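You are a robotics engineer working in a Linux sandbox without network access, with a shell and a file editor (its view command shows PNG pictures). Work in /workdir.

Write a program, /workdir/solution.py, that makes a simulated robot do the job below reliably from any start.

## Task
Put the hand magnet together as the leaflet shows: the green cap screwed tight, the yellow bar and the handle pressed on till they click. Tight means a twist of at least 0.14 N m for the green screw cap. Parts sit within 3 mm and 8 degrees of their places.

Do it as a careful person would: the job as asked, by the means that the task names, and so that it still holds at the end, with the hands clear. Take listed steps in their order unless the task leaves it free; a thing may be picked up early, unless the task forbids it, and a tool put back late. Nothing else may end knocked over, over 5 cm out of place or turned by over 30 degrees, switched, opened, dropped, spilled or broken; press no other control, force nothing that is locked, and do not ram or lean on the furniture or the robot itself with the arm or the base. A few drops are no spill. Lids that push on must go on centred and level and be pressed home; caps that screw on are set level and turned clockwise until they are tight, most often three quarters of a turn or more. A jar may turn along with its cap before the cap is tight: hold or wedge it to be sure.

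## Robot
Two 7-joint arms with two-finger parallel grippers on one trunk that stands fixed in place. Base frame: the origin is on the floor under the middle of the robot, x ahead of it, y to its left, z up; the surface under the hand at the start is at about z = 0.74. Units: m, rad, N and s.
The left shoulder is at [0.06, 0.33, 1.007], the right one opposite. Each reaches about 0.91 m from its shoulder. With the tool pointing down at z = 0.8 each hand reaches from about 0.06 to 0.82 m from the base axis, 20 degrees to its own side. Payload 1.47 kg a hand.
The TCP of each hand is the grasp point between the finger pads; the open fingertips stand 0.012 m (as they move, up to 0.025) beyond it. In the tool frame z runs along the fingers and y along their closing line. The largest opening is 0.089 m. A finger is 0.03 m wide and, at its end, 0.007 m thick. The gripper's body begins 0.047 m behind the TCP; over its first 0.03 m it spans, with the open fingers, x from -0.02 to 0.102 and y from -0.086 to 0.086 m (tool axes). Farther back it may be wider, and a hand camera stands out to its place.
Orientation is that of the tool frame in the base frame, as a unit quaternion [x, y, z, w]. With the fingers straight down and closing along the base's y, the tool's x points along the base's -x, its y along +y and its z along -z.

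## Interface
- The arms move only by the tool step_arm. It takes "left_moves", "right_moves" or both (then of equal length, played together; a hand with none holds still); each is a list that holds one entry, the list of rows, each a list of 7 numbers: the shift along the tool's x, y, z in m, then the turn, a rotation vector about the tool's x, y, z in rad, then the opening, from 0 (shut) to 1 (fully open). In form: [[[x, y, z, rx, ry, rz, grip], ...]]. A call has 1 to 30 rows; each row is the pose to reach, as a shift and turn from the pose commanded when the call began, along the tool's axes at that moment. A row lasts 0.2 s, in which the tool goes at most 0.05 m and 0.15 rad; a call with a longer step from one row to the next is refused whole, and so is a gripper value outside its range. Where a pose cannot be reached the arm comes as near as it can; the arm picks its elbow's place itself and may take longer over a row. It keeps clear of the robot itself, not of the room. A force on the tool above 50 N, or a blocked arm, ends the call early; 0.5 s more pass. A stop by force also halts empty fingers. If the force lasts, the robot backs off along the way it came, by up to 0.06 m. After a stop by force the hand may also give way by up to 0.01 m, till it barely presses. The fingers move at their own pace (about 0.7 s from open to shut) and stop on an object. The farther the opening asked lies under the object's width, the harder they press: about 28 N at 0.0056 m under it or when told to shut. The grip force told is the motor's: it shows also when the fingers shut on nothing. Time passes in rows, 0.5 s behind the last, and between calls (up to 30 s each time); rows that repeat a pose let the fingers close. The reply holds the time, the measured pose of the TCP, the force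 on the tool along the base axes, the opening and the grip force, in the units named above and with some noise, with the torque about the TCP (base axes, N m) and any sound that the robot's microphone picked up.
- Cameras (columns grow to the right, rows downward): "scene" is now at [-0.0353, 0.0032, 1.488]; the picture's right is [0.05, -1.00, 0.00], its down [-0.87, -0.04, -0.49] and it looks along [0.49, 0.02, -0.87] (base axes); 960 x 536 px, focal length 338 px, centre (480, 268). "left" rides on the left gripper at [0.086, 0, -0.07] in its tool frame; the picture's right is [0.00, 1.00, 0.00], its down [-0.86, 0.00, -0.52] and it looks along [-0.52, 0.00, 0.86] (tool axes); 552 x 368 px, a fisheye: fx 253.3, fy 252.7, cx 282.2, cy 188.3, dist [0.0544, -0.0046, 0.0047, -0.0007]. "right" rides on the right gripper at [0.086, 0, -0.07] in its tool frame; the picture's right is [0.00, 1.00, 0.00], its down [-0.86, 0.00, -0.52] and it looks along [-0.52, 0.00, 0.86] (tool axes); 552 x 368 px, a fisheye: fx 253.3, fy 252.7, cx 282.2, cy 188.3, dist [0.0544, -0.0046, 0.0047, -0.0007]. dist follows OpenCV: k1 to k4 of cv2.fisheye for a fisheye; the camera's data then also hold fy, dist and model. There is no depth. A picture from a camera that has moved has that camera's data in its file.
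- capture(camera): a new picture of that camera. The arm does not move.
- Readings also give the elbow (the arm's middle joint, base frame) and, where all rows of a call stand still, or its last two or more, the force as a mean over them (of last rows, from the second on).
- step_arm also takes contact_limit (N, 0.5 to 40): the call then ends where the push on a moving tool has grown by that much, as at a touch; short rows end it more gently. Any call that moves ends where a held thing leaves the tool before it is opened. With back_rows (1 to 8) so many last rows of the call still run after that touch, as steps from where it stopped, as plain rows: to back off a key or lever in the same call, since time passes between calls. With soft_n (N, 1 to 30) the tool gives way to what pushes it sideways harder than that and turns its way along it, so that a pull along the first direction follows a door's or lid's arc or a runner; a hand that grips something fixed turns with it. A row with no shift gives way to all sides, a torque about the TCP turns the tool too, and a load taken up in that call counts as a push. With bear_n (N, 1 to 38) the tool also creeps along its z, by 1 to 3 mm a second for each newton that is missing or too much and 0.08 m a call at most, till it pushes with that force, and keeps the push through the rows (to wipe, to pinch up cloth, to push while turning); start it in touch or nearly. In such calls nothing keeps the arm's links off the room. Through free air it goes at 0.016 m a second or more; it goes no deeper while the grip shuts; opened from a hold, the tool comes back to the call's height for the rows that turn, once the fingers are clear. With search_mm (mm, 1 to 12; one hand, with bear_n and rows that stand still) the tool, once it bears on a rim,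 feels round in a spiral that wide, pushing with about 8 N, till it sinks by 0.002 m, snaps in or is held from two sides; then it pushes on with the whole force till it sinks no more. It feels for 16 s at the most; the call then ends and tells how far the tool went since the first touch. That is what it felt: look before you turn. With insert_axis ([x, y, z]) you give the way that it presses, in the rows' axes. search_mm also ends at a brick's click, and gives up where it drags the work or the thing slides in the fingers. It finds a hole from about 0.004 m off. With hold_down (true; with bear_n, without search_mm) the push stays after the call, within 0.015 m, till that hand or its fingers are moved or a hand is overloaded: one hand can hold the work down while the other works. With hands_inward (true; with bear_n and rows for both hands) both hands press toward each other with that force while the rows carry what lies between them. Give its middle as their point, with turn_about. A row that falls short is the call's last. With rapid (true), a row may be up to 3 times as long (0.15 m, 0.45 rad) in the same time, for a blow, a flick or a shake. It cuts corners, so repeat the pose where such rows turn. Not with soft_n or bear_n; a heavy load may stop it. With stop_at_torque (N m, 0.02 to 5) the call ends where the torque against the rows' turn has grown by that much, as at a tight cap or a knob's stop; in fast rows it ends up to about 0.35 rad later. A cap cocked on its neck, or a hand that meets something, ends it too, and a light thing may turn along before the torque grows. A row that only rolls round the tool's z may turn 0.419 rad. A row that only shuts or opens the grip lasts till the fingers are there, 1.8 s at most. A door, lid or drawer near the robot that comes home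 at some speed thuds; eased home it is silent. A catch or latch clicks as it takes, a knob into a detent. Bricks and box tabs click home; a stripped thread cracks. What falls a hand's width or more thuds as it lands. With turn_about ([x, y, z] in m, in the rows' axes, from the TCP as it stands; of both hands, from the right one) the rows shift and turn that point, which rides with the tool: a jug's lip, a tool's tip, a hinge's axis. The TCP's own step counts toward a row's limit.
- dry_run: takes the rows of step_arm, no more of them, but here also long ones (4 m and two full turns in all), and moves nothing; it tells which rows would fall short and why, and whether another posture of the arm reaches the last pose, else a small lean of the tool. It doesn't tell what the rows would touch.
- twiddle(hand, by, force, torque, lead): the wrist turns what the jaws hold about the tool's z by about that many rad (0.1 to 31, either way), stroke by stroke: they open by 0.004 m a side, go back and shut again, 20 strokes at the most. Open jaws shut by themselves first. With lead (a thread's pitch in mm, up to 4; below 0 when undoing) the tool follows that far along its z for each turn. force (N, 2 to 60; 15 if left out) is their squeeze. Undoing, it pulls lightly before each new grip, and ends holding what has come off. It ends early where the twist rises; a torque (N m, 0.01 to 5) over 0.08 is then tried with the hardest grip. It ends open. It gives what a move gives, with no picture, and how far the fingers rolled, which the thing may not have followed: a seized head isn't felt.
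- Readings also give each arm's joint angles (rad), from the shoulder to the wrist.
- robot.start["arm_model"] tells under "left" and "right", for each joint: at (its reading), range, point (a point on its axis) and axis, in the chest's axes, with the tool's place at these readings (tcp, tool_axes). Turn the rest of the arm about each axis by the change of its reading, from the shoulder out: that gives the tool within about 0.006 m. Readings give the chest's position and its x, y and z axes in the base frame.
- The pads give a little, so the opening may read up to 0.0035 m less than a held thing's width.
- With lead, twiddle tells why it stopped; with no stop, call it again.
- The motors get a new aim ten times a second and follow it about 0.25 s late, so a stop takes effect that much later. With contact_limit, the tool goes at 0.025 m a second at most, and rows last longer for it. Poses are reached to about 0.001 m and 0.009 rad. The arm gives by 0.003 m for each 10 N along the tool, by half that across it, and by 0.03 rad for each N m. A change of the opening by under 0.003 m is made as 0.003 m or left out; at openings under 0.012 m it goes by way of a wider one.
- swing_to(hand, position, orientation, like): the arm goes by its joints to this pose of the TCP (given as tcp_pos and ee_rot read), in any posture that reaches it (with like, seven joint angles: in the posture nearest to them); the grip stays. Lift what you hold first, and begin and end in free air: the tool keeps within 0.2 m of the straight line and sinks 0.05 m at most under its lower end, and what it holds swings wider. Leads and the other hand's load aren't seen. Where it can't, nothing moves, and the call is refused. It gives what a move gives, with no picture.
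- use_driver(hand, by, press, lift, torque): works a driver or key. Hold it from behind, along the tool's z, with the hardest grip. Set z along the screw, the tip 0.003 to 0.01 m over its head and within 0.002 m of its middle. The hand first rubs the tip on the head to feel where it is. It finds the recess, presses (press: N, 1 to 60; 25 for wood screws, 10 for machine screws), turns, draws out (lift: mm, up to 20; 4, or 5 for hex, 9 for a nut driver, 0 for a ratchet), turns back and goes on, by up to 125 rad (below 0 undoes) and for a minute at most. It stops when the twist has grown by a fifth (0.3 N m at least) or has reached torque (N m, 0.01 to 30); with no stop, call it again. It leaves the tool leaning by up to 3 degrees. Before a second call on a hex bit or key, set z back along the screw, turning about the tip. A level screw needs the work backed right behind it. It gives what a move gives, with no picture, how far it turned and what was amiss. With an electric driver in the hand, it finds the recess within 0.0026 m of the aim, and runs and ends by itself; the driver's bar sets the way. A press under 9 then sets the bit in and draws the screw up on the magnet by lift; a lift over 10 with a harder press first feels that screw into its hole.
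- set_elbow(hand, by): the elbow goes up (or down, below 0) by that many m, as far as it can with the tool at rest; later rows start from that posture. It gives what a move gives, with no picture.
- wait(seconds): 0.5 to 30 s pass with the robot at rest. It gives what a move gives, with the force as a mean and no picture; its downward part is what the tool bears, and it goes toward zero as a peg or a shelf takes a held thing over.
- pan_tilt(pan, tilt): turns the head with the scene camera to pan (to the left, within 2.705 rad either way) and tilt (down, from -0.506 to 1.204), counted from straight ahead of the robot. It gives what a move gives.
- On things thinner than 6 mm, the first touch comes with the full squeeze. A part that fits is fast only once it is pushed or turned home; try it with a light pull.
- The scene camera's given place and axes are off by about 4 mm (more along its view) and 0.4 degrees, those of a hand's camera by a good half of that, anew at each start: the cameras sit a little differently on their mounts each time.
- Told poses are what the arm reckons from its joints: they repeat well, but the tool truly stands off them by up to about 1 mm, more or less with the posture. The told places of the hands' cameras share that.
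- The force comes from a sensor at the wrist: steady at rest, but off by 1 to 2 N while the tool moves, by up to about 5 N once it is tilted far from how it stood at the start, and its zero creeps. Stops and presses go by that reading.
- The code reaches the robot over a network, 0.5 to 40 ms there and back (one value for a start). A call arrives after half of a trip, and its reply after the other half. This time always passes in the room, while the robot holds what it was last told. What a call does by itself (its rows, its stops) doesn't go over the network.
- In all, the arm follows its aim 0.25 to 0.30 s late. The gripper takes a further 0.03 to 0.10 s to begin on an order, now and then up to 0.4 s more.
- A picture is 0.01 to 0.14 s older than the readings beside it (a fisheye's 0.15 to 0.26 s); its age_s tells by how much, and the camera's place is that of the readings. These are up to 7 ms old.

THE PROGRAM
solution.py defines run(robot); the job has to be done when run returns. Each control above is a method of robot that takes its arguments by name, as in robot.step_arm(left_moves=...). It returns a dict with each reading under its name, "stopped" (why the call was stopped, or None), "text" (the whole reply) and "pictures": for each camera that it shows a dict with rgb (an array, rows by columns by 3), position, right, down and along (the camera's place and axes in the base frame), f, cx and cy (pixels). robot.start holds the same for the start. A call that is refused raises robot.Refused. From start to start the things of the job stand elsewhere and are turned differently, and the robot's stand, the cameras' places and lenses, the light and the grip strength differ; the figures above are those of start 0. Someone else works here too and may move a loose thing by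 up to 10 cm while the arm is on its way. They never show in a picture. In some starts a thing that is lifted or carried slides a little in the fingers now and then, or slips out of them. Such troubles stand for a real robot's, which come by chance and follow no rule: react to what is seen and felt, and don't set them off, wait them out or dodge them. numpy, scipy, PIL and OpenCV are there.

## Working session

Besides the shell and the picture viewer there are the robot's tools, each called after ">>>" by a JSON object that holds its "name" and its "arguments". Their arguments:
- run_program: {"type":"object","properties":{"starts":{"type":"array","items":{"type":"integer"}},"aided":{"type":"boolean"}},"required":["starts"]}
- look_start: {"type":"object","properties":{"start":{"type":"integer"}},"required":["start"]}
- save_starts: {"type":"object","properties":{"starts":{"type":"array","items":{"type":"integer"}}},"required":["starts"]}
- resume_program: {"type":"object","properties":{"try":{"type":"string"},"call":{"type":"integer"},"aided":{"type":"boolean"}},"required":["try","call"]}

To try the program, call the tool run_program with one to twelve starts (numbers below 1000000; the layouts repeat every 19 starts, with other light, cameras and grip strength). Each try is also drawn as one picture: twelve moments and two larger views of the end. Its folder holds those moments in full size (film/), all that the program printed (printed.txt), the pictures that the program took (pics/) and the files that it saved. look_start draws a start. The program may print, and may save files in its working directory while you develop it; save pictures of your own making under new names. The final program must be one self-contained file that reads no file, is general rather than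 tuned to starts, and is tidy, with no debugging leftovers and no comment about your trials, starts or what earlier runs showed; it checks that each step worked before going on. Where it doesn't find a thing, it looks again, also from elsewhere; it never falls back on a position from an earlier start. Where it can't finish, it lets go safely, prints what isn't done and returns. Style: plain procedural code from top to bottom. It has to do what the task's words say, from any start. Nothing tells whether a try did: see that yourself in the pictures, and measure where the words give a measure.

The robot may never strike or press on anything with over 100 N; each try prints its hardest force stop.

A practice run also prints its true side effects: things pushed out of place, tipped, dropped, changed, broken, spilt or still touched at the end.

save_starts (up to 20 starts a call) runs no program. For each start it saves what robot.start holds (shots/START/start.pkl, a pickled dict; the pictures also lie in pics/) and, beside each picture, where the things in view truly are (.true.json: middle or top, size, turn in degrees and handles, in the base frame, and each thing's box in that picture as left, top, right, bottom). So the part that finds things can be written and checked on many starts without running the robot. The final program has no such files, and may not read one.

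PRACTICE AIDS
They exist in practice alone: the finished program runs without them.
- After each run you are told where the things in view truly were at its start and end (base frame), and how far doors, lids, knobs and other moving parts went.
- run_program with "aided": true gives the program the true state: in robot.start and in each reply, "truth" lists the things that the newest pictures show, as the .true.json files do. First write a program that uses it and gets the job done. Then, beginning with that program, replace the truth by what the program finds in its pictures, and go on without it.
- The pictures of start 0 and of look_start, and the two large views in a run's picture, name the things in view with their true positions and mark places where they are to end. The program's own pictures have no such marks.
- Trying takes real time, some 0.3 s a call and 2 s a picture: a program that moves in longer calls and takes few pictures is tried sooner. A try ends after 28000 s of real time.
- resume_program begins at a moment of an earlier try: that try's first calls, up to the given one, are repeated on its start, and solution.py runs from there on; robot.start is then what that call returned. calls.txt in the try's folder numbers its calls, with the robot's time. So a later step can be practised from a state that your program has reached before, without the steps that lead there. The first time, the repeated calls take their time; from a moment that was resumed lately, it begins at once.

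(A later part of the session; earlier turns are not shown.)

```bash
cd /workdir; for r in 046_start99 047_start101 048_start108 049_start104; do echo "== $r"; grep "^in hand\|^held\|^goal\|^thread\|^NOTE\|^LOST\|^sitting" runs/$r/log.txt | cut -c1-150; done; grep -B1 "^in hand" runs/046_start99/log.txt | grep view
```

```text
== 046_start99
in hand handle [0.5  0.59] [1.4 1.8 2.3][ 0.1 -2.5 -0.2]
held handle [541.7  32.6 942. ] tilt 0.3 yaw 72.3 ERR [-0.3 -0.4  1. ] true tilt 1 yaw 75.0
goal 0.50 cap [541.6  31.6 811. ] tilt 0.0 yaw -164.6 ERR [-0.4 -0.4  0. ] true tilt 0 yaw -122.0
thread handle 0.0000 0.0000 foot 0.8291 low 0.8290 aside [ 1.02 -0.04  0.  ]
in hand handle [0.59 0.59] [-0.3 -0.3 -0.6][ 0.1  0.  -0. ]
held handle [539.9  32.1 885.9] tilt 0.2 yaw 74.9 ERR [-1.1  0.1  0.9] true tilt 1 yaw 77.0
goal 0.71 cap [541.8  30.8 811. ] tilt 0.0 yaw -164.6 ERR [-0.2 -1.2 -0. ] true tilt 0 yaw -122.0
thread handle 0.0000 0.0000 foot 0.8195 low 0.8010 aside [ 1.26 -0.84  0.  ]
in hand handle [0.58 0.58] [-0.2 -0.4 -0.7][ 0.1  0.  -0. ]
held handle [539.8  32.1 886.2] tilt 0.2 yaw 74.9 ERR [-1.2  0.1  1.2] true tilt 1 yaw 77.0
goal 0.70 cap [541.8  30.9 811. ] tilt 0.0 yaw -164.6 ERR [-0.2 -1.1 -0. ] true tilt 0 yaw -122.0
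thread handle 0.0011 0.0000 foot 0.8181 low 0.8010 aside [ 1.24 -0.7   0.  ]
in hand handle [0.59 0.59] [-0.1  0.  -0.7][ 0.2  0.  -0. ]
held handle [540.2  32.1 886.5] tilt 0.2 yaw 74.9 ERR [-1.8  0.1  0.5] true tilt 1 yaw 77.0
goal 0.71 cap [541.8  31.1 811. ] tilt 0.0 yaw -164.6 ERR [-1.2 -0.9  0. ] true tilt 0 yaw -122.0
thread handle -0.0011 0.0000 foot 0.8199 low 0.8010 aside [ 1.21 -0.51  0.  ]
in hand handle [0.59 0.59] [-0.2 -0.1 -0.6][ 0.2  0.1 -0. ]
held handle [540.1  31.7 885.8] tilt 0.1 yaw 75.0 ERR [-0.9  0.7  0.8] true tilt 0 yaw 77.0
goal 0.70 cap [541.8  30.9 811. ] tilt 0.0 yaw -164.6 ERR [-1.2 -1.1  0. ] true tilt 0 yaw -122.0
thread handle 0.0022 0.0000 foot 0.8069 low 0.8010 aside [ 1.22 -0.69  0.  ]
sitting 0.65 handle [540.8  33.1 861.9] tilt 0.1 yaw 77.8 ERR [-2.2  0.1 -1.1] true tilt 0 yaw 77.0
== 047_start101
in hand handle [0.52 0.52] [-0.2  1.  -1.1][-0.2 -1.4  0. ]
held handle [541.  -71.4 940.3] tilt 0.6 yaw 91.2 ERR [ 3.  -1.4  1.3] true tilt 0 yaw 90.0
goal 0.56 cap [546.3 -70.  811. ] tilt 0.0 yaw -150.2 ERR [ 4.3 -1.   0. ] true tilt 0 yaw 124.0
thread handle 0.0000 0.0000 foot 0.8297 low 0.8290 aside [6.25 0.68 0.  ]
in hand handle [0.52 0.52] [0.2 0.  0.1][-0.1 -0.4  0. ]
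held handle [536.6 -69.4 885.1] tilt 0.2 yaw 90.6 ERR [-0.4 -0.4 -0.9] true tilt 0 yaw 89.0
goal 0.57 cap [542.7 -68.7 811. ] tilt 0.0 yaw -150.2 ERR [ 0.7  0.3 -0. ] true tilt 0 yaw 124.0
thread handle 0.0000 0.0000 foot 0.8163 low 0.8010 aside [2.66 1.99 0.  ]
in hand handle [0.51 0.51] [ 0.1 -0.1  0.1][-0.1 -0.4  0. ]
held handle [540.4 -70.1 886.1] tilt 0.2 yaw 90.5 ERR [-0.6 -0.1 -0.9] true tilt 0 yaw 89.0
goal 0.52 cap [542.5 -68.3 811. ] tilt 0.0 yaw -150.2 ERR [ 0.5  0.7 -0. ] true tilt 0 yaw 124.0
thread handle 0.0011 0.0000 foot 0.8051 low 0.8010 aside [2.42 2.34 0.  ]
sitting 0.63 handle [541.6 -70.5 865. ] tilt 0.3 yaw 88.6 ERR [-0.4 -1.5  2. ] true tilt 0 yaw 88.0
== 048_start108
in hand handle [0.6 0.6] [-0.1  0.6  0.2][ 0.  -1.2  0. ]
held handle [541.6  31.1 941.5] tilt 0.1 yaw 106.2 ERR [-0.4 -0.9  0.5] true tilt 0 yaw 105.0
goal 0.33 cap [541.3  30.8 811. ] tilt 0.0 yaw -90.0 ERR [-0.7 -0.2  0. ] true tilt 0 yaw 55.0
thread handle 0.0000 0.0000 foot 0.8292 low 0.8290 aside [ 1.   -0.69  0.  ]
in hand handle [0.58 0.58] [ 0.2 -0.1  0. ][-0.1 -0.4  0.1]
held handle [540.8  31.8 885.7] tilt 0.3 yaw 105.8 ERR [-0.2 -0.2 -0.3] true tilt 0 yaw 104.0
goal 0.58 cap [541.4  30.8 811. ] tilt 0.0 yaw -90.0 ERR [-0.6 -0.2 -0. ] true tilt 0 yaw 55.0
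thread handle 0.0000 0.0000 foot 0.8053 low 0.8010 aside [ 1.1  -0.62  0.  ]
sitting 0.62 handle [541.   31.5 864.1] tilt 0.6 yaw 102.6 ERR [-1.  -0.5  1.1] true tilt 0 yaw 103.0
== 049_start104
in hand handle [0.22 0.6 ] [ 0.   0.1 -6. ][-10.2   0.2  -0. ]
held handle [592.5  78.4 940.8] tilt 10.3 yaw 90.1 ERR [-2.5 -0.6  0.8] true tilt 10 yaw 88.0
NOTE replan5
in hand handle [0.61 0.61] [-0.2  0.1 -0.1][ 0.1 -0.1 -0. ]
held handle [589.   78.8 941.2] tilt 0.2 yaw 90.0 ERR [-3.  -0.2  0.2] true tilt 0 yaw 87.0
goal 0.68 cap [589.9  80.6 811. ] tilt 0.0 yaw -165.0 ERR [-2.1 -1.4  0. ] true tilt 0 yaw -124.0
thread handle 0.0000 0.0000 foot 0.8288 low 0.8290 aside [0.72 1.71 0.  ]
in hand handle [0.6 0.6] [-0.3 -0.3  0.1][ 0.  -0.3 -0. ]
held handle [589.7  77.6 885.6] tilt 0.1 yaw 89.7 ERR [-2.3 -2.4  0.6] true tilt 0 yaw 87.0
goal 0.59 cap [590.5  79.1 811. ] tilt 0.0 yaw -165.0 ERR [-1.5 -2.9 -0. ] true tilt 0 yaw -124.0
thread handle 0.0000 0.0000 foot 0.8066 low 0.8010 aside [1.39 0.19 0.  ]
sitting 0.70 handle [589.1  78.8 863.8] tilt 0.1 yaw 87.7 ERR [-2.9 -3.2  0.8] true tilt 0 yaw 87.0
  view 8 left drift [-1.94 -0.05 -0.86] [-0.1   0.07 -0.03] board 0.46 n 95
  view 9 left drift [-2.18  0.36 -0.83] [-0.16 -0.02  0.05] board 0.53 n 114
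  view 10 left drift [-2.21  0.51 -0.87] [-0.18 -0.03  0.06] board 0.53 n 115
  view 11 left drift [-2.21  0.26 -0.92] [-0.16 -0.    0.03] board 0.53 n 113
  view 12 left drift [-2.32  0.33 -1.02] [-0.15 -0.01  0.04] board 0.52 n 113
```

```bash
cd /workdir && for s in 105 106; do sed -n '/===== handle/,$p' runs/044_start$s/log.txt | grep -v "^  view" | grep -B4 -A1 "held thing left\|^PLAN" | cut -c1-200 | grep -v "swing_to\|^--" | head -40; echo; done
```

```text
===== handle after call 275 real 810s
PLAN handle right merit 20.2 pick lean 2 place lean 100 cam up 0.00 heading 90 open 0.033 depth 6.8 aside 0.0 hold 0.105 low 0.801 [ 0.69  0.35  0.04  2.03 -0.08  0.77  0.28] [ 1.01  0.5  -0.04  2.   
    #284 502s step_arm right {'contact_limit': 4} [451.2   6.7 776.3] F [0.1, -0.3, -0.1] T [0.05, 0.04, 0.01] w 0.0336 0.0   
there 0.61 handle [426.8  48.7 765.4] tilt 97.6 yaw 29.2 
    #287 503s step_arm right  [451.2   6.7 776.3] F [0.1, -0.4, -0.1] T [0.06, 0.03, 0.01] w 0.0336 0.1   
    #288 505s step_arm right  [451.2   6.7 776.2] F [0.1, -0.5, 0.0] T [0.05, 0.03, 0.0] w 0.0179 27.9   
    #289 507s step_arm right  [451.2   6.7 935.2] F [-0.2, -0.2, -0.3] T [0.02, -0.03, 0.01] w 0.0 23.0 thud stopped in row 6 (right hand): the held thing left the tool; the commanded pose is now the 
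LOST handle [0.45 0.01 0.94]
    #299 526s step_arm left  [450.5   8.2 990. ] F [0.1, 0.0, 0.1] T [0.0, 0.0, 0.01] w 0.0198 0.1   
    #302 530s step_arm left  [450.2   8.3 990. ] F [0.3, -0.2, 0.1] T [0.03, 0.03, 0.01] w 0.0198 0.0   
    #305 534s step_arm left  [450.8   8.  989.5] F [0.2, -0.2, 0.2] T [0.02, 0.02, 0.01] w 0.0198 0.1   
search 0.62 handle [501.  -86.2 773.2] tilt 106.7 yaw -148.7 
PLAN handle right merit 20.0 pick lean 7 place lean 100 cam up -0.00 heading 90 open 0.033 depth 6.1 aside -0.0 hold 0.105 low 0.801 [ 0.63  0.32  0.02  2.07 -0.18  0.77  0.23] [ 1.01  0.5  -0.04  2. 

===== handle after call 256 real 784s
PLAN handle left merit 18.4 pick lean 7 place lean 90 cam up 0.00 heading 390 open 0.033 depth 4.5 aside -0.0 hold 0.105 low 0.801 [ 1.16  0.75  0.1   1.42 -0.15  0.86 -1.1 ] [ 0.63 -0.06  0.03  2.61 
    #265 457s step_arm left {'contact_limit': 4} [ 297.6 -300.7  779.2] F [-0.2, -0.1, -0.3] T [0.01, -0.05, 0.0] w 0.0332 0.0   
there 0.59 handle [ 329.5 -339.1  764.8] tilt 97.6 yaw -139.3 
    #268 459s step_arm left  [ 297.4 -300.7  779.4] F [-0.2, -0.2, -0.2] T [0.02, -0.05, 0.0] w 0.0332 0.1   
    #269 460s step_arm left  [ 297.4 -300.7  779.4] F [-0.2, -0.1, -0.2] T [-0.02, -0.05, -0.01] w 0.0181 28.0   
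    #270 462s step_arm left  [ 297.6 -300.3  918.9] F [-0.2, -0.2, -0.7] T [0.01, -0.03, 0.0] w 0.0 21.7  stopped in row 6 (left hand): the held thing left the tool; the commanded pose is now the meas
LOST handle [ 0.3  -0.3   0.92]
    #279 477s step_arm right  [ 299.6 -298.1  989.6] F [-0.4, -0.1, -0.1] T [0.01, -0.07, -0.02] w 0.02 0.0   
    #282 481s step_arm right  [ 299.3 -298.9  989.7] F [-0.2, 0.0, -0.1] T [-0.01, -0.04, -0.01] w 0.02 0.1   
    #285 485s step_arm right  [ 300.3 -298.4  989.4] F [0.0, 0.2, -0.1] T [-0.04, -0.02, -0.02] w 0.02 0.1   
search 0.67 handle [ 322.2 -334.2  764.6] tilt 97.3 yaw -137.4 
PLAN handle left merit 18.7 pick lean 7 place lean 90 cam up 0.00 heading 390 open 0.033 depth 5.6 aside 0.0 hold 0.105 low 0.801 [ 1.16  0.73  0.1   1.46 -0.16  0.85 -1.07] [ 0.63 -0.06  0.03  2.61  
    #296 512s step_arm left {'contact_limit': 4} [ 288.8 -296.8  777.7] F [0.0, -0.1, -0.7] T [0.0, -0.03, -0.01] w 0.0328 0.2   
there 0.61 handle [ 323.4 -334.2  763.7] tilt 97.3 yaw -137.1 
    #299 514s step_arm left  [ 288.7 -296.9  778.1] F [-0.1, -0.2, -0.5] T [0.0, -0.03, -0.01] w 0.0328 0.1   
    #300 515s step_arm left  [ 288.8 -297.2  778.2] F [0.4, -0.1, -0.5] T [-0.05, 0.06, -0.01] w 0.0181 27.6   
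    #301 517s step_arm left  [ 287.5 -296.9  914.3] F [0.0, -0.2, -0.6] T [0.02, -0.02, 0.0] w 0.0 22.6  stopped in row 6 (left hand): the held thing left the tool; the commanded pose is now the measu
LOST handle [ 0.29 -0.3   0.91]
    #309 530s step_arm right  [ 292.1 -297.6  989.4] F [-0.1, -0.2, -0.2] T [0.01, -0.03, 0.0] w 0.02 0.0   
    #312 534s step_arm right  [ 291.6 -297.   990. ] F [-0.1, -0.3, -0.3] T [0.03, -0.04, -0.02] w 0.02 0.1   
    #315 539s step_arm right  [ 291.6 -297.5  989.4] F [-0.2, -0.2, -0.1] T [0.02, -0.05, -0.02] w 0.02 0.1   
search 0.64 handle [ 297.2 -350.2  763.7] tilt 98.1 yaw -159.8 
PLAN handle right merit 19.6 pick lean 22 place lean 81 cam up -0.09 heading 135 open 0.033 depth 7.6 aside 8.0 hold 0.105 low 0.801 [ 0.42 -0.34 -0.01  2.85 -0.33  0.93  0.43] [ 0.24 -0.23 -0.12  2.6
    #318 548s step_arm right  [ 291.6 -297.6  989.4] F [-0.3, -0.2, 0.0] T [0.01, -0.06, -0.01] w 0.0328 0.0   
```

```bash
cd /workdir && grep -h "^there" runs/0{18,19,27,42,43,44}_*/log.txt | awk '$2<0.3{print $3}' | sort | uniq -c; grep -h "^neighbour" runs/0{18,19,27,42,43,44}_*/log.txt | awk '$3<0.2{print $2}' | sort | uniq -c; for r in 027 042 043; do python digest.py $r | grep -o "gap-[^ ]*\|gap0[^ ]*\|NOPLAN\|REFUSED\|unsnapped\|hidden\|STOP([^)]*) *[a-z:]* [a-z ]*" | sed 's/_\[.*//; s/in row [0-9]* //' ; done | sort | uniq -c
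```

```text
     11 bar
      4 buffer
      5 cap
      2 handle
      2 magnet
      6 NOPLAN
      6 STOP((left hand): the held thing left the tool
      3 STOP((right hand): the held thing left the tool
```

```bash
cd /workdir && ls && wc -l src/*.py && cat build.py
```

```text
aims.pkl
aims.py
build.py
cases.pkl
cases.py
dev.py
dev_hooks.py
digest.py
e1.py
ed.py
fix.pkl
geo.py
held.pkl
layouts.py
layouts2.py
lib0.py
lib1.py
m0.png
m1.png
m2.png
main0.py
main_collect.py
mont.py
o1.txt
o2.txt
o_bar.txt
o_buffer.txt
o_cap.txt
o_magnet.txt
o_rod.txt
o_spring.txt
ortho.py
pics
poses.pkl
rows.pkl
runs
searches.pkl
searches.py
shape.py
shots
show.py
solution.py
solution_021.py
solution_044.py
solution_final1.py
src
src_018
src_019
src_027
src_043
start0
t1.py
t10.py
t11.py
t12.py
t13.py
t14.py
t15.py
t16.py
t17.py
t18.py
t19.py
t2.py
t20.py
t21.py
t22.py
t23.py
t24.py
t25.py
t26.py
t27.py
t28.py
t29.py
t3.py
t30.py
t31.py
t32.py
t4.py
t40.py
t41.py
t5.py
t50.py
t51.py
t52.py
t53.py
t54.py
t55.py
t6.py
t60.py
t61.py
t62.py
t63.py
t64.py
t65.py
t66.py
t67.py
t7.py
t8.py
t9.py
tries.py
tv.py
upcap.pkl
v.png
v1.png
vw.py
where0.pkl
where1.pkl
where13.pkl
where2.pkl
where3.pkl
where4.pkl
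where5.pkl
where6.pkl
where7.pkl
where8.pkl
where9.pkl
  149 src/10_geometry.py
   83 src/20_models.py
  264 src/30_vision.py
  203 src/40_motion.py
  181 src/50_looking.py
  183 src/60_planning.py
  434 src/70_job.py
 1497 total
"""build.py dev [state.pkl ...] | final"""
import sys,glob
src='\n\n'.join(open(f).read().rstrip('\n')+'\n' for f in sorted(glob.glob('/workdir/src/*.py')))
if sys.argv[1]=='final':
    out=[]
    for l in src.split('\n'):
        if l.endswith('#DEV'): continue
        if l.endswith('  #UNDENT'): l=l[4:-9]
        out.append(l)
    src='\n'.join(out)
else:
    src+=open('/workdir/dev_hooks.py').read()+'\nRESUME=%r\n'%[open(f,'rb').read() for f in sys.argv[2:]]
open('/workdir/solution.py','w').write(src)
compile(src,'solution.py','exec'); print(len(src.split('\n')),'lines')
```

```bash
cd /workdir && cat src/10_geometry.py src/20_models.py
```

```text
"""Puts the hand magnet together: rod, magnet, buffer, spring, cap, bar, handle."""
import itertools

import cv2
import numpy as np
from scipy.spatial.transform import Rotation

X, Y, Z = np.eye(3)


# ---------------------------------------------------------------- poses (4 x 4 matrices)

def unit(v):
    return v / (np.linalg.norm(v, axis=-1, keepdims=True) + 1e-12)


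def first(items):
    return items[0]


def pose(shift=(0, 0, 0), turn=(0, 0, 0)):
    T = np.eye(4)
    T[:3, :3] = Rotation.from_rotvec(turn).as_matrix()
    T[:3, 3] = shift
    return T


def frame(x, y, z, origin):
    return np.r_[np.array([x, y, z, origin]).T, [[0, 0, 0, 1]]]


def turned(axis, degrees):
    return pose(turn=axis * np.radians(degrees))


def carry(T, points):
    """The points moved by a pose, or by each of many poses."""
    return points @ np.swapaxes(T[..., :3, :3], -1, -2) + (T[:3, 3] if T.ndim == 2 else T[:, None, :3, 3])


def turn_of(T):
    return Rotation.from_matrix(T[..., :3, :3]).as_rotvec()


def nudged(T, shift, turn=(0, 0, 0)):
    """T shifted, and turned about its own origin, both along the base axes."""
    return pose(T[:3, 3] + shift, turn) @ pose(-T[:3, 3]) @ T


def alike(T, U, metres, degrees):
    way = np.linalg.inv(T) @ U
    return np.linalg.norm(way[:3, 3]) < metres and np.linalg.norm(turn_of(way)) < np.radians(degrees)


def turn_between(a, b):
    axis = np.cross(a, b)
    return unit(axis + 1e-9 * X) * np.arctan2(np.linalg.norm(axis), a @ b)


# ---------------------------------------------------------------- solids, in mm

def box(low, high, bevel=0, T=np.eye(4)):
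    low, high = np.array(low) / 1e3, np.array(high) / 1e3
    return dict(frame=T @ pose((low + high) / 2), half=abs(high - low) / 2 - bevel / 1e3,
                bevel=bevel / 1e3, ring=-1.0)


def tube(start, end, radius, bore=0):
    start, end = np.array(start) / 1e3, np.array(end) / 1e3
    ring = (radius + bore) / 2e3 if bore else 0.0
    return dict(frame=pose((start + end) / 2, turn_between(Z, unit(end - start))),
                half=np.array([radius / 1e3 - ring, 1.0, np.linalg.norm(end - start) / 2]),
                bevel=0.0, ring=ring)


def disc(low, high, radius, bore=0, at=(0, 0)):
    return tube((*at, low), (*at, high), radius, bore)


def placed(solids, T):
    return [dict(solid, frame=T @ solid["frame"]) for solid in solids]


def distance_to(solids):
    """Gives the function that tells how far points lie outside these solids."""
    inverse = np.linalg.inv([solid["frame"] for solid in solids]).astype(np.float32)
    axes, origin = inverse[:, :3, :3].transpose(1, 0, 2), inverse[:, :3, 3].T[..., None]
    half, bevel, ring = (np.float32([solid[key] for solid in solids]).T[..., None]
                         for key in ("half", "bevel", "ring"))

    def distance(points):
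        q = abs(axes @ points.reshape(-1, 3).T.astype(np.float32) + origin)
        q[0] = np.where(ring < 0, q[0], abs(np.sqrt(q[0] ** 2 + q[1] ** 2) - ring))
        q -= half
        outside = np.sqrt((np.maximum(q, 0) ** 2).sum(0)) + np.minimum(q.max(0), 0)
        return (outside - bevel).min(0).reshape(points.shape[:-1])

    return distance


def spread(half, step):
    count = max(1, round(2 * half / step))
    return (np.arange(count) + 0.5) / count * 2 * half - half


def outline(solids, step):
    """Rows of point, direction and radius: sharp edges (radius 0) and the axes of round sides.
    Seams where two solids meet flush are left out."""
    rows = []
    for solid in solids:
        half, ring, own = solid["half"], solid["ring"], []
        if ring < 0:
            for along, u, v in ((X, Y, Z), (Y, Z, X), (Z, X, Y)):
                own += [[*(s * along + half * (i * u + j * v)), *along, radius]
                        for s in spread(half @ along, step) for i in (-1, 1) for j in (-1, 1)
                        for radius in {solid["bevel"], -solid["bevel"]}]
        else:
            for radius in (ring + half[0], ring - half[0])[:1 + (ring > 0)]:
                own += [[radius * np.cos(a), radius * np.sin(a), z, -np.sin(a), np.cos(a), 0, 0]
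                        for a in spread(np.pi, step / radius) for z in (-half[2], half[2])]
            own += [[0, 0, z, 0, 0, 1, side * (ring + half[0])]
                    for z in spread(half[2], step) for side in (-1, 1)]
        own = np.array(own)
        rows.append(np.c_[carry(solid["frame"], own[:, :3]),
                          own[:, 3:6] @ solid["frame"][:3, :3].T, own[:, 6]])
    rows = np.vstack(rows)
    across = unit(np.cross(rows[:, 3:6], (0.3, 0.5, 0.8)))
    around = [np.cos(a) * across + np.sin(a) * np.cross(rows[:, 3:6], across) for a in spread(np.pi, 0.4)]
    inside = (distance_to(solids)(rows[:, :3] + 0.00025 * np.array(around)) < 0).mean(0)
    return rows[(rows[:, 6] != 0) | (abs(inside - 0.5) > 0.13)]


def skin(solids, step):
    """Points all over the surfaces of these solids."""
    points = []
    for solid in solids:
        half = solid["half"] + solid["bevel"]
        if solid["ring"] >= 0:
            half = half * X + solid["ring"] * (X + Y) + half[0] * Y + half * Z
        ticks = [np.linspace(-h, h, int(2 * h / step + 1e-6) + 2) for h in half]
        grid = np.stack(np.meshgrid(*ticks), -1).reshape(-1, 3)
        grid = grid[(abs(grid) > half - 1e-6).any(1)]
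        if solid["ring"] >= 0:
            grid[:, :2] = unit(grid[:, :2]) * abs(grid[:, :2]).max(1, keepdims=True)
            grid = grid[np.hypot(*grid[:, :2].T) >= solid["ring"] - solid["half"][0]]
        points.append(carry(solid["frame"], grid))
    return np.vstack(points)


# ---------------------------------------------------------------- the things of the job

TABLE_Z, BOARD_Z = 0.740, 0.749
TABLE = [dict(box((-212, -900, -60), (600, 900, -9)), ground=True)]
BOARD = [dict(solid, ground=True) for solid in (box((-119.3, -278.5, -9), (119.3, 278.5, 0.7)),
                                                box((34, 104, 0.7), (86, 156, 7)),
                                                disc(0, 3, 27, at=(-30, -200)))]
BOARD += [box((-5, -35, 0.7), (65, 35, 20))] + [
    disc(0, height, 3.5, at=at) for at, height in
    (((-10, 210), 10), ((-50, 130), 7), ((-60, 50), 16), ((-60, -60), 8), ((60, -120), 14))]
CAN_SEAT = pose((0.03, 0, 0.0015))
LEAFLETS = [box((0, -900, 0), (150, 500, 285), T=pose((0.135, 0, -0.009)) @ turned(Y, 15))]
TRUNK = [box((-150, -270, 0), (110, 270, 1080))]
CAN = [disc(0, 62, 23, 20.6)]
SOLIDS = dict(
    rod=[disc(0, 3.6, 19), disc(3.6, 102.7, 3.75), disc(102.7, 104, 2.65)],
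    magnet=[disc(0.7, 11.7, 19, 4.9)],
    buffer=[disc(0.7, 8.9, 14, 4.5)],
    spring=[disc(0.4, 33, 7.7, 5.8)],
    cap=[disc(10.5, 15.8, 26.3, 4.5), disc(1.2, 10.5, 26.3, 23.5), disc(0.6, 1.2, 29.6, 23.5)],
    bar=[box((-20.6, -8.3, 10.3), (20.6, 8.3, 20), bevel=3.5), disc(0.7, 10.3, 7.7, 5)],
    handle=[tube((-26, 0, 105.3), (26, 0, 105.3), 8.7), disc(0.6, 11.2, 30.3, 27.5)]
    + [tube((side * x0, 0, z0), (side * x1, 0, z1), 1.5) for side in (-1, 1)
       for x0, z0, x1, z1 in ((30, 8, 35, 29), (35, 29, 35, 99), (35, 99, 29, 105.3))])


def tip_reach(width):
    """How far the fingertips stand beyond the TCP at this opening."""
    return np.interp(width, (0, .022, .036, .0486, .062, .076, .0889),
                     (.0248, .0251, .0245, .0232, .0205, .0168, .0124))


def fingers(width):
    y, z = width * 500, tip_reach(width) * 1e3
    return [box((-16, side * y, z - back), (16, side * (y + thick), z - front))
            for side in (-1, 1) for front, back, thick in ((0, 11, 7), (11, 43, 12))]


def hand_body(width):
    y, z = width * 500, tip_reach(width) * 1e3
    return ([tube((0, side * (y + 12), z - 44), (0, side * (y + 34), z - 72), 14) for side in (-1, 1)]
            + [box((-25, -53, -75), (25, 53, -46)), box((-38, -53, -155), (38, 53, -75)),
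               box((-58, -20, -120), (-30, 20, -83)), disc(-200, -155, 42)])


EYE = np.array([0.086, 0, -0.07])
CAMERA_BODY = [box((73, -14, -98), (111, 14, -64)), tube((35, 0, -122), (90, 0, -92), 9)]


def make_model(solids, step, colour=None, tinted=1, rests=()):
    """A thing's solids with its outline and skin. The first `tinted` solids have its colour;
    rests lists how it may lie, as (lean in degrees, count of headings, their span)."""
    model = dict(solids=solids, edges=outline(solids, step), skin=skin(solids, 2 * step), colour=colour,
                 round=all(solid["ring"] >= 0 and solid["frame"][2, 2] > 0.999 for solid in solids))
    if colour:
        points = skin(solids[:tinted], 0.002)
        middle = points.mean(0)
        cloud = np.random.default_rng(0).uniform(points.min(0) - 0.012, points.max(0) + 0.012, (20000, 3))
        gap = distance_to(solids[:tinted])(cloud)
        model.update(middle=middle, core=cloud[gap < 0][:40], halo=cloud[abs(gap - 0.01) < 0.002][:30],
                     size=min(0.04, np.linalg.norm(points - middle, axis=1).max()),
                     extent=np.linalg.norm(model["skin"] - middle, axis=1).max(),
                     tint=0.3 if colour in ("light", "grey") else 0.7, rests=[])
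        for lean, count, span in rests:
            for heading in np.arange(count) * span / count:
                T = turned(Z, heading) @ turned(X, lean) @ pose(-middle)
                model["rests"].append(pose(-Z * carry(T, model["skin"])[:, 2].min()) @ T)
    return model


RING_RESTS = ((0, 1, 360), (30, 6, 360), (90, 6, 180))
MODELS = dict(
    board=make_model(BOARD, 0.004),
    can=make_model(CAN, 0.002),
    cap=make_model(SOLIDS["cap"], 0.003, "green", 3, ((0, 1, 360), (25, 6, 360), (102, 12, 360), (180, 1, 360))),
    handle=make_model(SOLIDS["handle"], 0.003, "green", 1, ((0, 12, 180), (100, 36, 360))),
    rod=make_model(SOLIDS["rod"], 0.0025, "yellow", 2, ((0, 1, 360), (99, 36, 360))),
    bar=make_model(SOLIDS["bar"], 0.0015, "yellow", 2, ((0, 12, 180), (90, 24, 360), (180, 12, 180))),
    magnet=make_model(SOLIDS["magnet"], 0.002, "dark", 1, RING_RESTS),
    buffer=make_model(SOLIDS["buffer"], 0.002, "light", 1, RING_RESTS),
    spring=make_model(SOLIDS["spring"], 0.0015, "grey", 1, ((0, 1, 360), (90, 12, 180))))
```

```bash
cd /workdir && cat src/30_vision.py
```

```text
# ---------------------------------------------------------------- pictures

def project(view, points):
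    """Pixel columns and rows of points in the base frame."""
    x, y, z = np.moveaxis((points - view["pose"][:3, 3]) @ view["pose"][:3, :3], -1, 0)
    scale = 1 / np.maximum(z, 1e-3)
    if view["dist"] is not None:
        radius = np.hypot(x, y) + 1e-12
        angle = np.arctan2(radius, z)
        scale = angle * np.polyval([*view["dist"][::-1], 1], np.minimum(angle, 1.5) ** 2) / radius
    return np.stack([x * scale, y * scale], -1) * view["focal"] + view["centre"]


def sample(image, pixels):
    pixels = np.float32(pixels)
    return cv2.remap(image, pixels[..., 0], pixels[..., 1], cv2.INTER_LINEAR)


def make_view(picture, tool=None, width=None, fix=np.eye(4)):
    """A picture with its camera, its colour gradients and the mask of what it shows of the bench."""
    camera = frame(*(picture[key] for key in ("right", "down", "along", "position")))
    camera = pose(camera[:3, 3], turn_of(camera))
    rgb = cv2.GaussianBlur(np.float32(picture["rgb"]), (0, 0), 0.6)
    level = cv2.GaussianBlur(rgb.mean(2), (0, 0), 3)[..., None] + 40
    view = dict(pose=camera @ fix, rgb=rgb, dist=picture.get("dist"),
                focal=np.array([picture["f"], picture.get("fy", picture["f"])]),
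                centre=np.array([picture["cx"], picture["cy"]]),
                gx=cv2.Scharr(rgb, -1, 1, 0) / 32 / level, gy=cv2.Scharr(rgb, -1, 0, 1) / 32 / level)
    free = np.zeros(rgb.shape[:2], np.float32)
    free[3:-3, 3:-3] = 1
    if tool is not None:
        rows, columns = np.indices(free.shape)
        free *= np.hypot(columns - picture["cx"], rows - picture["cy"]) < 1.1 * picture["f"]
        for solid in placed(fingers(width) + hand_body(width)[:3], tool):
            hull = cv2.convexHull(np.int32(project(view, skin([solid], 0.01)).round()))
            cv2.fillConvexPoly(free, hull, 0)
    view["free"] = cv2.erode(free, np.ones((7, 7)))
    return view


def visible_edges(edges, distance, eye):
    """Those points of an outline that are seen from the eye, with their directions."""
    points, along, radius = edges[:, :3], edges[:, 3:6], edges[:, 6:]
    away = points - eye
    away -= along * (away * along).sum(1, keepdims=True)
    sine = np.minimum(abs(radius) / np.linalg.norm(away, axis=1, keepdims=True), 1)
    away = unit(away)
    points = points + radius * np.sqrt(1 - sine ** 2) * np.cross(along, away) - abs(radius) * sine * away
    ray, travelled, seen = unit(eye - points), np.zeros(len(points)), np.ones(len(points), bool)
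    for step in 0.0007 * 1.25 ** np.arange(15):
        gap = distance(points + ray * travelled[:, None])
        seen &= gap > -0.0002
        travelled += np.maximum(gap, step)
    return points[seen], along[seen]


def match_edges(view, points, along, reach):
    """For edge points of a model: how their pixels move across the edge when they move, how
    many pixels off the picture's edge lies, and how well it matches (0 to 1)."""
    pixels = project(view, points)
    slope = (project(view, points[:, None] + 1e-4 * np.eye(3)) - pixels[:, None]) / 1e-4
    tangent = unit((slope * along[..., None]).sum(1))
    normal = tangent[:, ::-1] * [1, -1]
    offsets = np.arange(-2.5 * reach - 1, 2.5 * reach + 1.1, 0.5)
    line = pixels[:, None] + offsets[:, None] * normal[:, None]
    gx, gy = sample(view["gx"], line), sample(view["gy"], line)
    nx, ny = np.float32(normal.T)[..., None, None]
    across = np.sqrt(((gx * nx + gy * ny) ** 2).sum(2))
    strength = np.maximum(across - np.sqrt(((gx * ny - gy * nx) ** 2).sum(2)), 0)[:, 1:-1] ** 2
    before, here, after = across[:, :-2], across[:, 1:-1], across[:, 2:]
    offsets = offsets[1:-1] + 0.25 * (after - before) / np.maximum(2 * here - before - after, 1e-6)
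    match = (strength / (strength + 0.04 ** 2) * ((here > before) & (here >= after))
             * np.exp(-0.5 * (offsets / reach) ** 2))
    best = np.arange(len(points)), match.argmax(1)
    return (slope * normal[:, None]).sum(2), np.where(match[best] > 0, offsets[best], 0), match[best]


def in_sight(view, model, T, cover=()):
    """The model's edge points that this view shows when it stands at T, in the model's frame."""
    eye = carry(np.linalg.inv(T), view["pose"][:3, 3])
    solids = model["solids"] + placed(cover, np.linalg.inv(T))
    points, along = visible_edges(model["edges"], distance_to(solids), eye)
    free = sample(view["free"], project(view, carry(T, points))[None])[0] > 0.5 if len(points) else []
    return points[free], along[free]


def edge_equations(view, points, along, reach):
    """Weighted rows that tie a shift and a turn about the base origin to the edges' offsets."""
    if not len(points):
        return np.zeros((0, 6)), np.zeros(0)
    slope, offset, match = match_edges(view, points, along, reach)
    weight = np.sqrt(match)
    return np.c_[slope, np.cross(points, slope)] * weight[:, None], offset * weight


def about(T):
    """Turns a shift and turn along T's own axes into one about the base origin."""
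    R = T[:3, :3]
    return np.block([[R, np.cross(T[:3, 3], R.T).T], [np.zeros((3, 3)), R]])


def fit(model, T, views, slack, cover=(), axes=None, reaches=(4, 3, 2, 1.5, 1)):
    """The pose near T at which the model's edges lie on those of the pictures. slack is how
    far it may be expected to shift along and turn about the given axes (else its own)."""
    axes = T if axes is None else axes
    stiffness, moved, own = np.diag(1 / np.square(slack)), np.zeros(6), np.linalg.inv(axes) @ T
    stiffness[3:, 3:] += 1e8 * model["round"] * np.outer(own[:3, 2], own[:3, 2])
    for reach in reaches:
        seen = [(view, *in_sight(view, model, T, cover)) for view in views]
        for _ in range(2):
            rows = [edge_equations(view, carry(T, points), along @ T[:3, :3].T, reach)
                    for view, points, along in seen]
            A, b = np.vstack([A for A, _ in rows]) @ about(axes), np.concatenate([b for _, b in rows])
            step = np.linalg.solve(A.T @ A + stiffness, A.T @ b - stiffness @ moved)
            axes, moved = axes @ pose(step[:3], step[3:]), moved + step
            T = axes @ own
    return T


def calibrate(board, views, pivot):
    """Fits the board's pose and the error in a camera's mounting to views taken while the
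    hand turned about the upright through the pivot."""
    stiffness = np.diag(1 / np.square([0.01, 0.01, 1e-5, 0.003, 0.003, 0.05] + [0.003] * 3 + [0.005] * 3))
    fix = np.eye(4)
    for reach in np.repeat((10, 7, 5, 3, 2, 1.5, 1), 3):
        H, g = stiffness.copy(), -stiffness @ np.r_[np.zeros(6), fix[:3, 3], turn_of(fix)]
        for view in views:
            view = dict(view, pose=view["pose"] @ fix)
            points, along = in_sight(view, MODELS["board"], board)
            A, b = edge_equations(view, carry(board, points), along @ board[:3, :3].T, reach)
            A = np.c_[A @ about(pose(pivot)), -A @ about(view["pose"])]
            H, g = H + A.T @ A, g + A.T @ b
        step = np.linalg.solve(H, g)
        board, fix = pose(pivot + step[:3], step[3:6]) @ pose(-pivot) @ board, fix @ pose(step[6:9], step[9:])
    return board, fix


def edge_score(model, T, views, cover=()):
    """The share of the model's visible outline that the pictures bear out."""
    matches = [np.zeros(10)]
    for view in views:
        points, along = in_sight(view, model, T, cover)
        if len(points):
            matches.append(match_edges(view, carry(T, points), along @ T[:3, :3].T, 1)[2])
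    return np.concatenate(matches).mean()


def ramp(x, start, end):
    return np.clip((x - start) / (end - start), 0, 1)


def add_colours(view, board):
    """Maps of how much each pixel has each part's colour, judged against the board's wood."""
    pixels = project(view, carry(board, skin([box((-110, -270, 0), (110, 270, 0))], 0.01)))[None]
    shown = sample(view["free"], pixels) > 0.5
    wood = np.median(sample(view["rgb"], pixels)[shown], 0) if shown.sum() > 50 else (158, 130, 92)
    red, light, blue = np.moveaxis(np.log((view["rgb"] + 4) / (np.float32(wood) + 4)), -1, 0)
    around = np.float32(cv2.medianBlur(np.uint8(view["rgb"]), 61))
    change = np.log((view["rgb"] + 4) / (around + 4))
    green = ramp(red - light, -0.35, -0.55)
    grey = ramp(blue - light, 0.08, 0.2) * (1 - green)
    odd = ramp(np.linalg.norm(change, axis=2), 0.08, 0.25)
    view["colours"] = dict(green=green, yellow=ramp(blue - light, -0.2, -0.45),
                           dark=grey * ramp(light, -0.15, -0.4), grey=grey * odd,
                           light=grey * odd * ramp(light, -0.2, 0.15), brightness=light)


def uncovered(view, solids):
    """The mask of what a view shows beside these solids."""
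    mask = view["free"].copy()
    for solid in solids:
        if solid.get("ground"):
            continue
        points = skin([solid], 0.01)
        if ((points - view["pose"][:3, 3]) @ view["pose"][:3, 2]).min() > 0:
            cv2.fillConvexPoly(mask, cv2.convexHull(np.int32(project(view, points).round())), 0)
    return cv2.erode(mask, np.ones((3, 3)))


def colour_share(layers, points):
    """The mean of a colour map over the views that show each point."""
    total = sum(sample(layer, project(view, points)) for view, layer in layers)
    return total[..., 0] / (total[..., 1] + 0.2)


def colour_layers(model, views, cover):
    masks = [uncovered(view, cover) for view in views]
    return [(view, np.dstack([view["colours"][model["colour"]] * mask, mask])) for view, mask in zip(views, masks)]


def judge(model, T, layers, cover):
    """How well a part at T agrees with the pictures' edges and colours, and whether it could rest there."""
    gap = distance_to(cover)(carry(T, model["skin"])).min()
    tint = colour_share(layers, carry(T, model["core"])[None]).mean()
    return (edge_score(model, T, [view for view, _ in layers], cover) * ramp(tint, 0, model["tint"])
            * ramp(gap, -0.008, -0.002) * ramp(gap, 0.009, 0.003))


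def polish(model, T, layers, cover, rounds):
    """Fits a part from T and from poses scattered round the best so far; gives score and pose."""
    views, random = [view for view, _ in layers], np.random.default_rng(0)
    swing = min(0.25, 0.012 / model["extent"])
    best, start = (0.0, T), T
    for _ in range(rounds):
        T = fit(model, start, views, (0.01, 0.01, 0.01, 0.2, 0.2, 0.2), cover)
        best = max(best, (judge(model, T, layers, cover), T), key=first)
        start = (best[1] @ pose(model["middle"] + random.normal(0, 0.002, 3), random.normal(0, swing, 3))
                 @ pose(-model["middle"]))
    return best


def best_layers(layers, point):
    """The nearest few of the views that show this point."""
    return sorted(layers, key=lambda layer: np.linalg.norm(layer[0]["pose"][:3, 3] - point)
                  - sample(layer[1], project(layer[0], point)[None, None])[0, 0, 1])[:4]


def search(model, views, spots, cover):
    """Looks for a part over a grid of spots on the bench; gives score and pose of the best find."""
    layers = colour_layers(model, views, cover)
    shares = [np.float32(colour_share(layers, spots + height * Z)) for height in (0.004, 0.014)]
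    contrast = np.max([cv2.GaussianBlur(share, (0, 0), 1.5) - cv2.GaussianBlur(share, (0, 0), 8)
                       for share in shares], 0)
    finds = [(0.0, np.eye(4), layers)]
    while contrast.max() > 0.06 and len(finds) < 40:
        place = spots.reshape(-1, 3)[contrast.argmax()]
        away = np.linalg.norm(spots - place, axis=2)
        contrast[away < 0.025] = 0
        near, close, guesses = spots[away < model["size"]], best_layers(layers, place + 0.01 * Z), []
        for rest in model["rests"]:
            score = (colour_share(close, near[:, None] + carry(rest, model["core"])).mean(1)
                     - 0.5 * colour_share(close, near[:, None] + carry(rest, model["halo"])).mean(1))
            guesses.append((score.max(), pose(near[score.argmax()]) @ rest))
        guesses.sort(key=first, reverse=True)
        for _ in range(4):
            if guesses:
                T = guesses[0][1]
                finds.append((*polish(model, T, close, cover, 1), close))
                guesses = [guess for guess in guesses if guess[1][:3, 2] @ T[:3, 2] < 0.8]
    finds.sort(key=first, reverse=True)
    score, T, close = max(((*polish(model, T, close, cover, 6), close) for _, T, close in finds[:3]), key=first)
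    overturned = T @ pose(model["middle"]) @ turned(X, 180) @ pose(-model["middle"])
    return max((score, T), polish(model, overturned, close, cover, 3), key=first)


def grid(xs, ys, z):
    return np.stack(np.meshgrid(xs, ys, [z]), -1)[:, :, 0]


def board_in(view):
    """The pose of the work board in a picture of the whole bench: a patch of wood of its size."""
    spots = grid(np.arange(0.1, 1.0, 0.005), np.arange(-0.7, 0.7, 0.005), BOARD_Z)
    rgb = sample(view["rgb"], project(view, spots)) + 4
    warmth = np.log(rgb[..., 0] / rgb[..., 2])
    wood, finds = np.float32(ramp(warmth - np.percentile(warmth, 40), 0.15, 0.35)), []
    patch = grid(*[np.arange(-70, 71) * 0.005] * 2, 0)
    for heading in range(-30, 31, 2):
        beyond = (abs(carry(turned(Z, -heading), patch)) - BOARD[0]["half"])[..., :2].max(2)
        inner, rim = beyond < 0, abs(beyond - 0.015) < 0.015
        match = cv2.filter2D(wood, -1, inner / inner.sum() - rim / rim.sum())
        finds.append((match.max(), pose(spots.reshape(-1, 3)[match.argmax()]) @ turned(Z, heading)))
    return fit(MODELS["board"], max(finds, key=first)[1], [view], (0.01, 0.01, 1e-6, 1e-6, 1e-6, 0.05))
```

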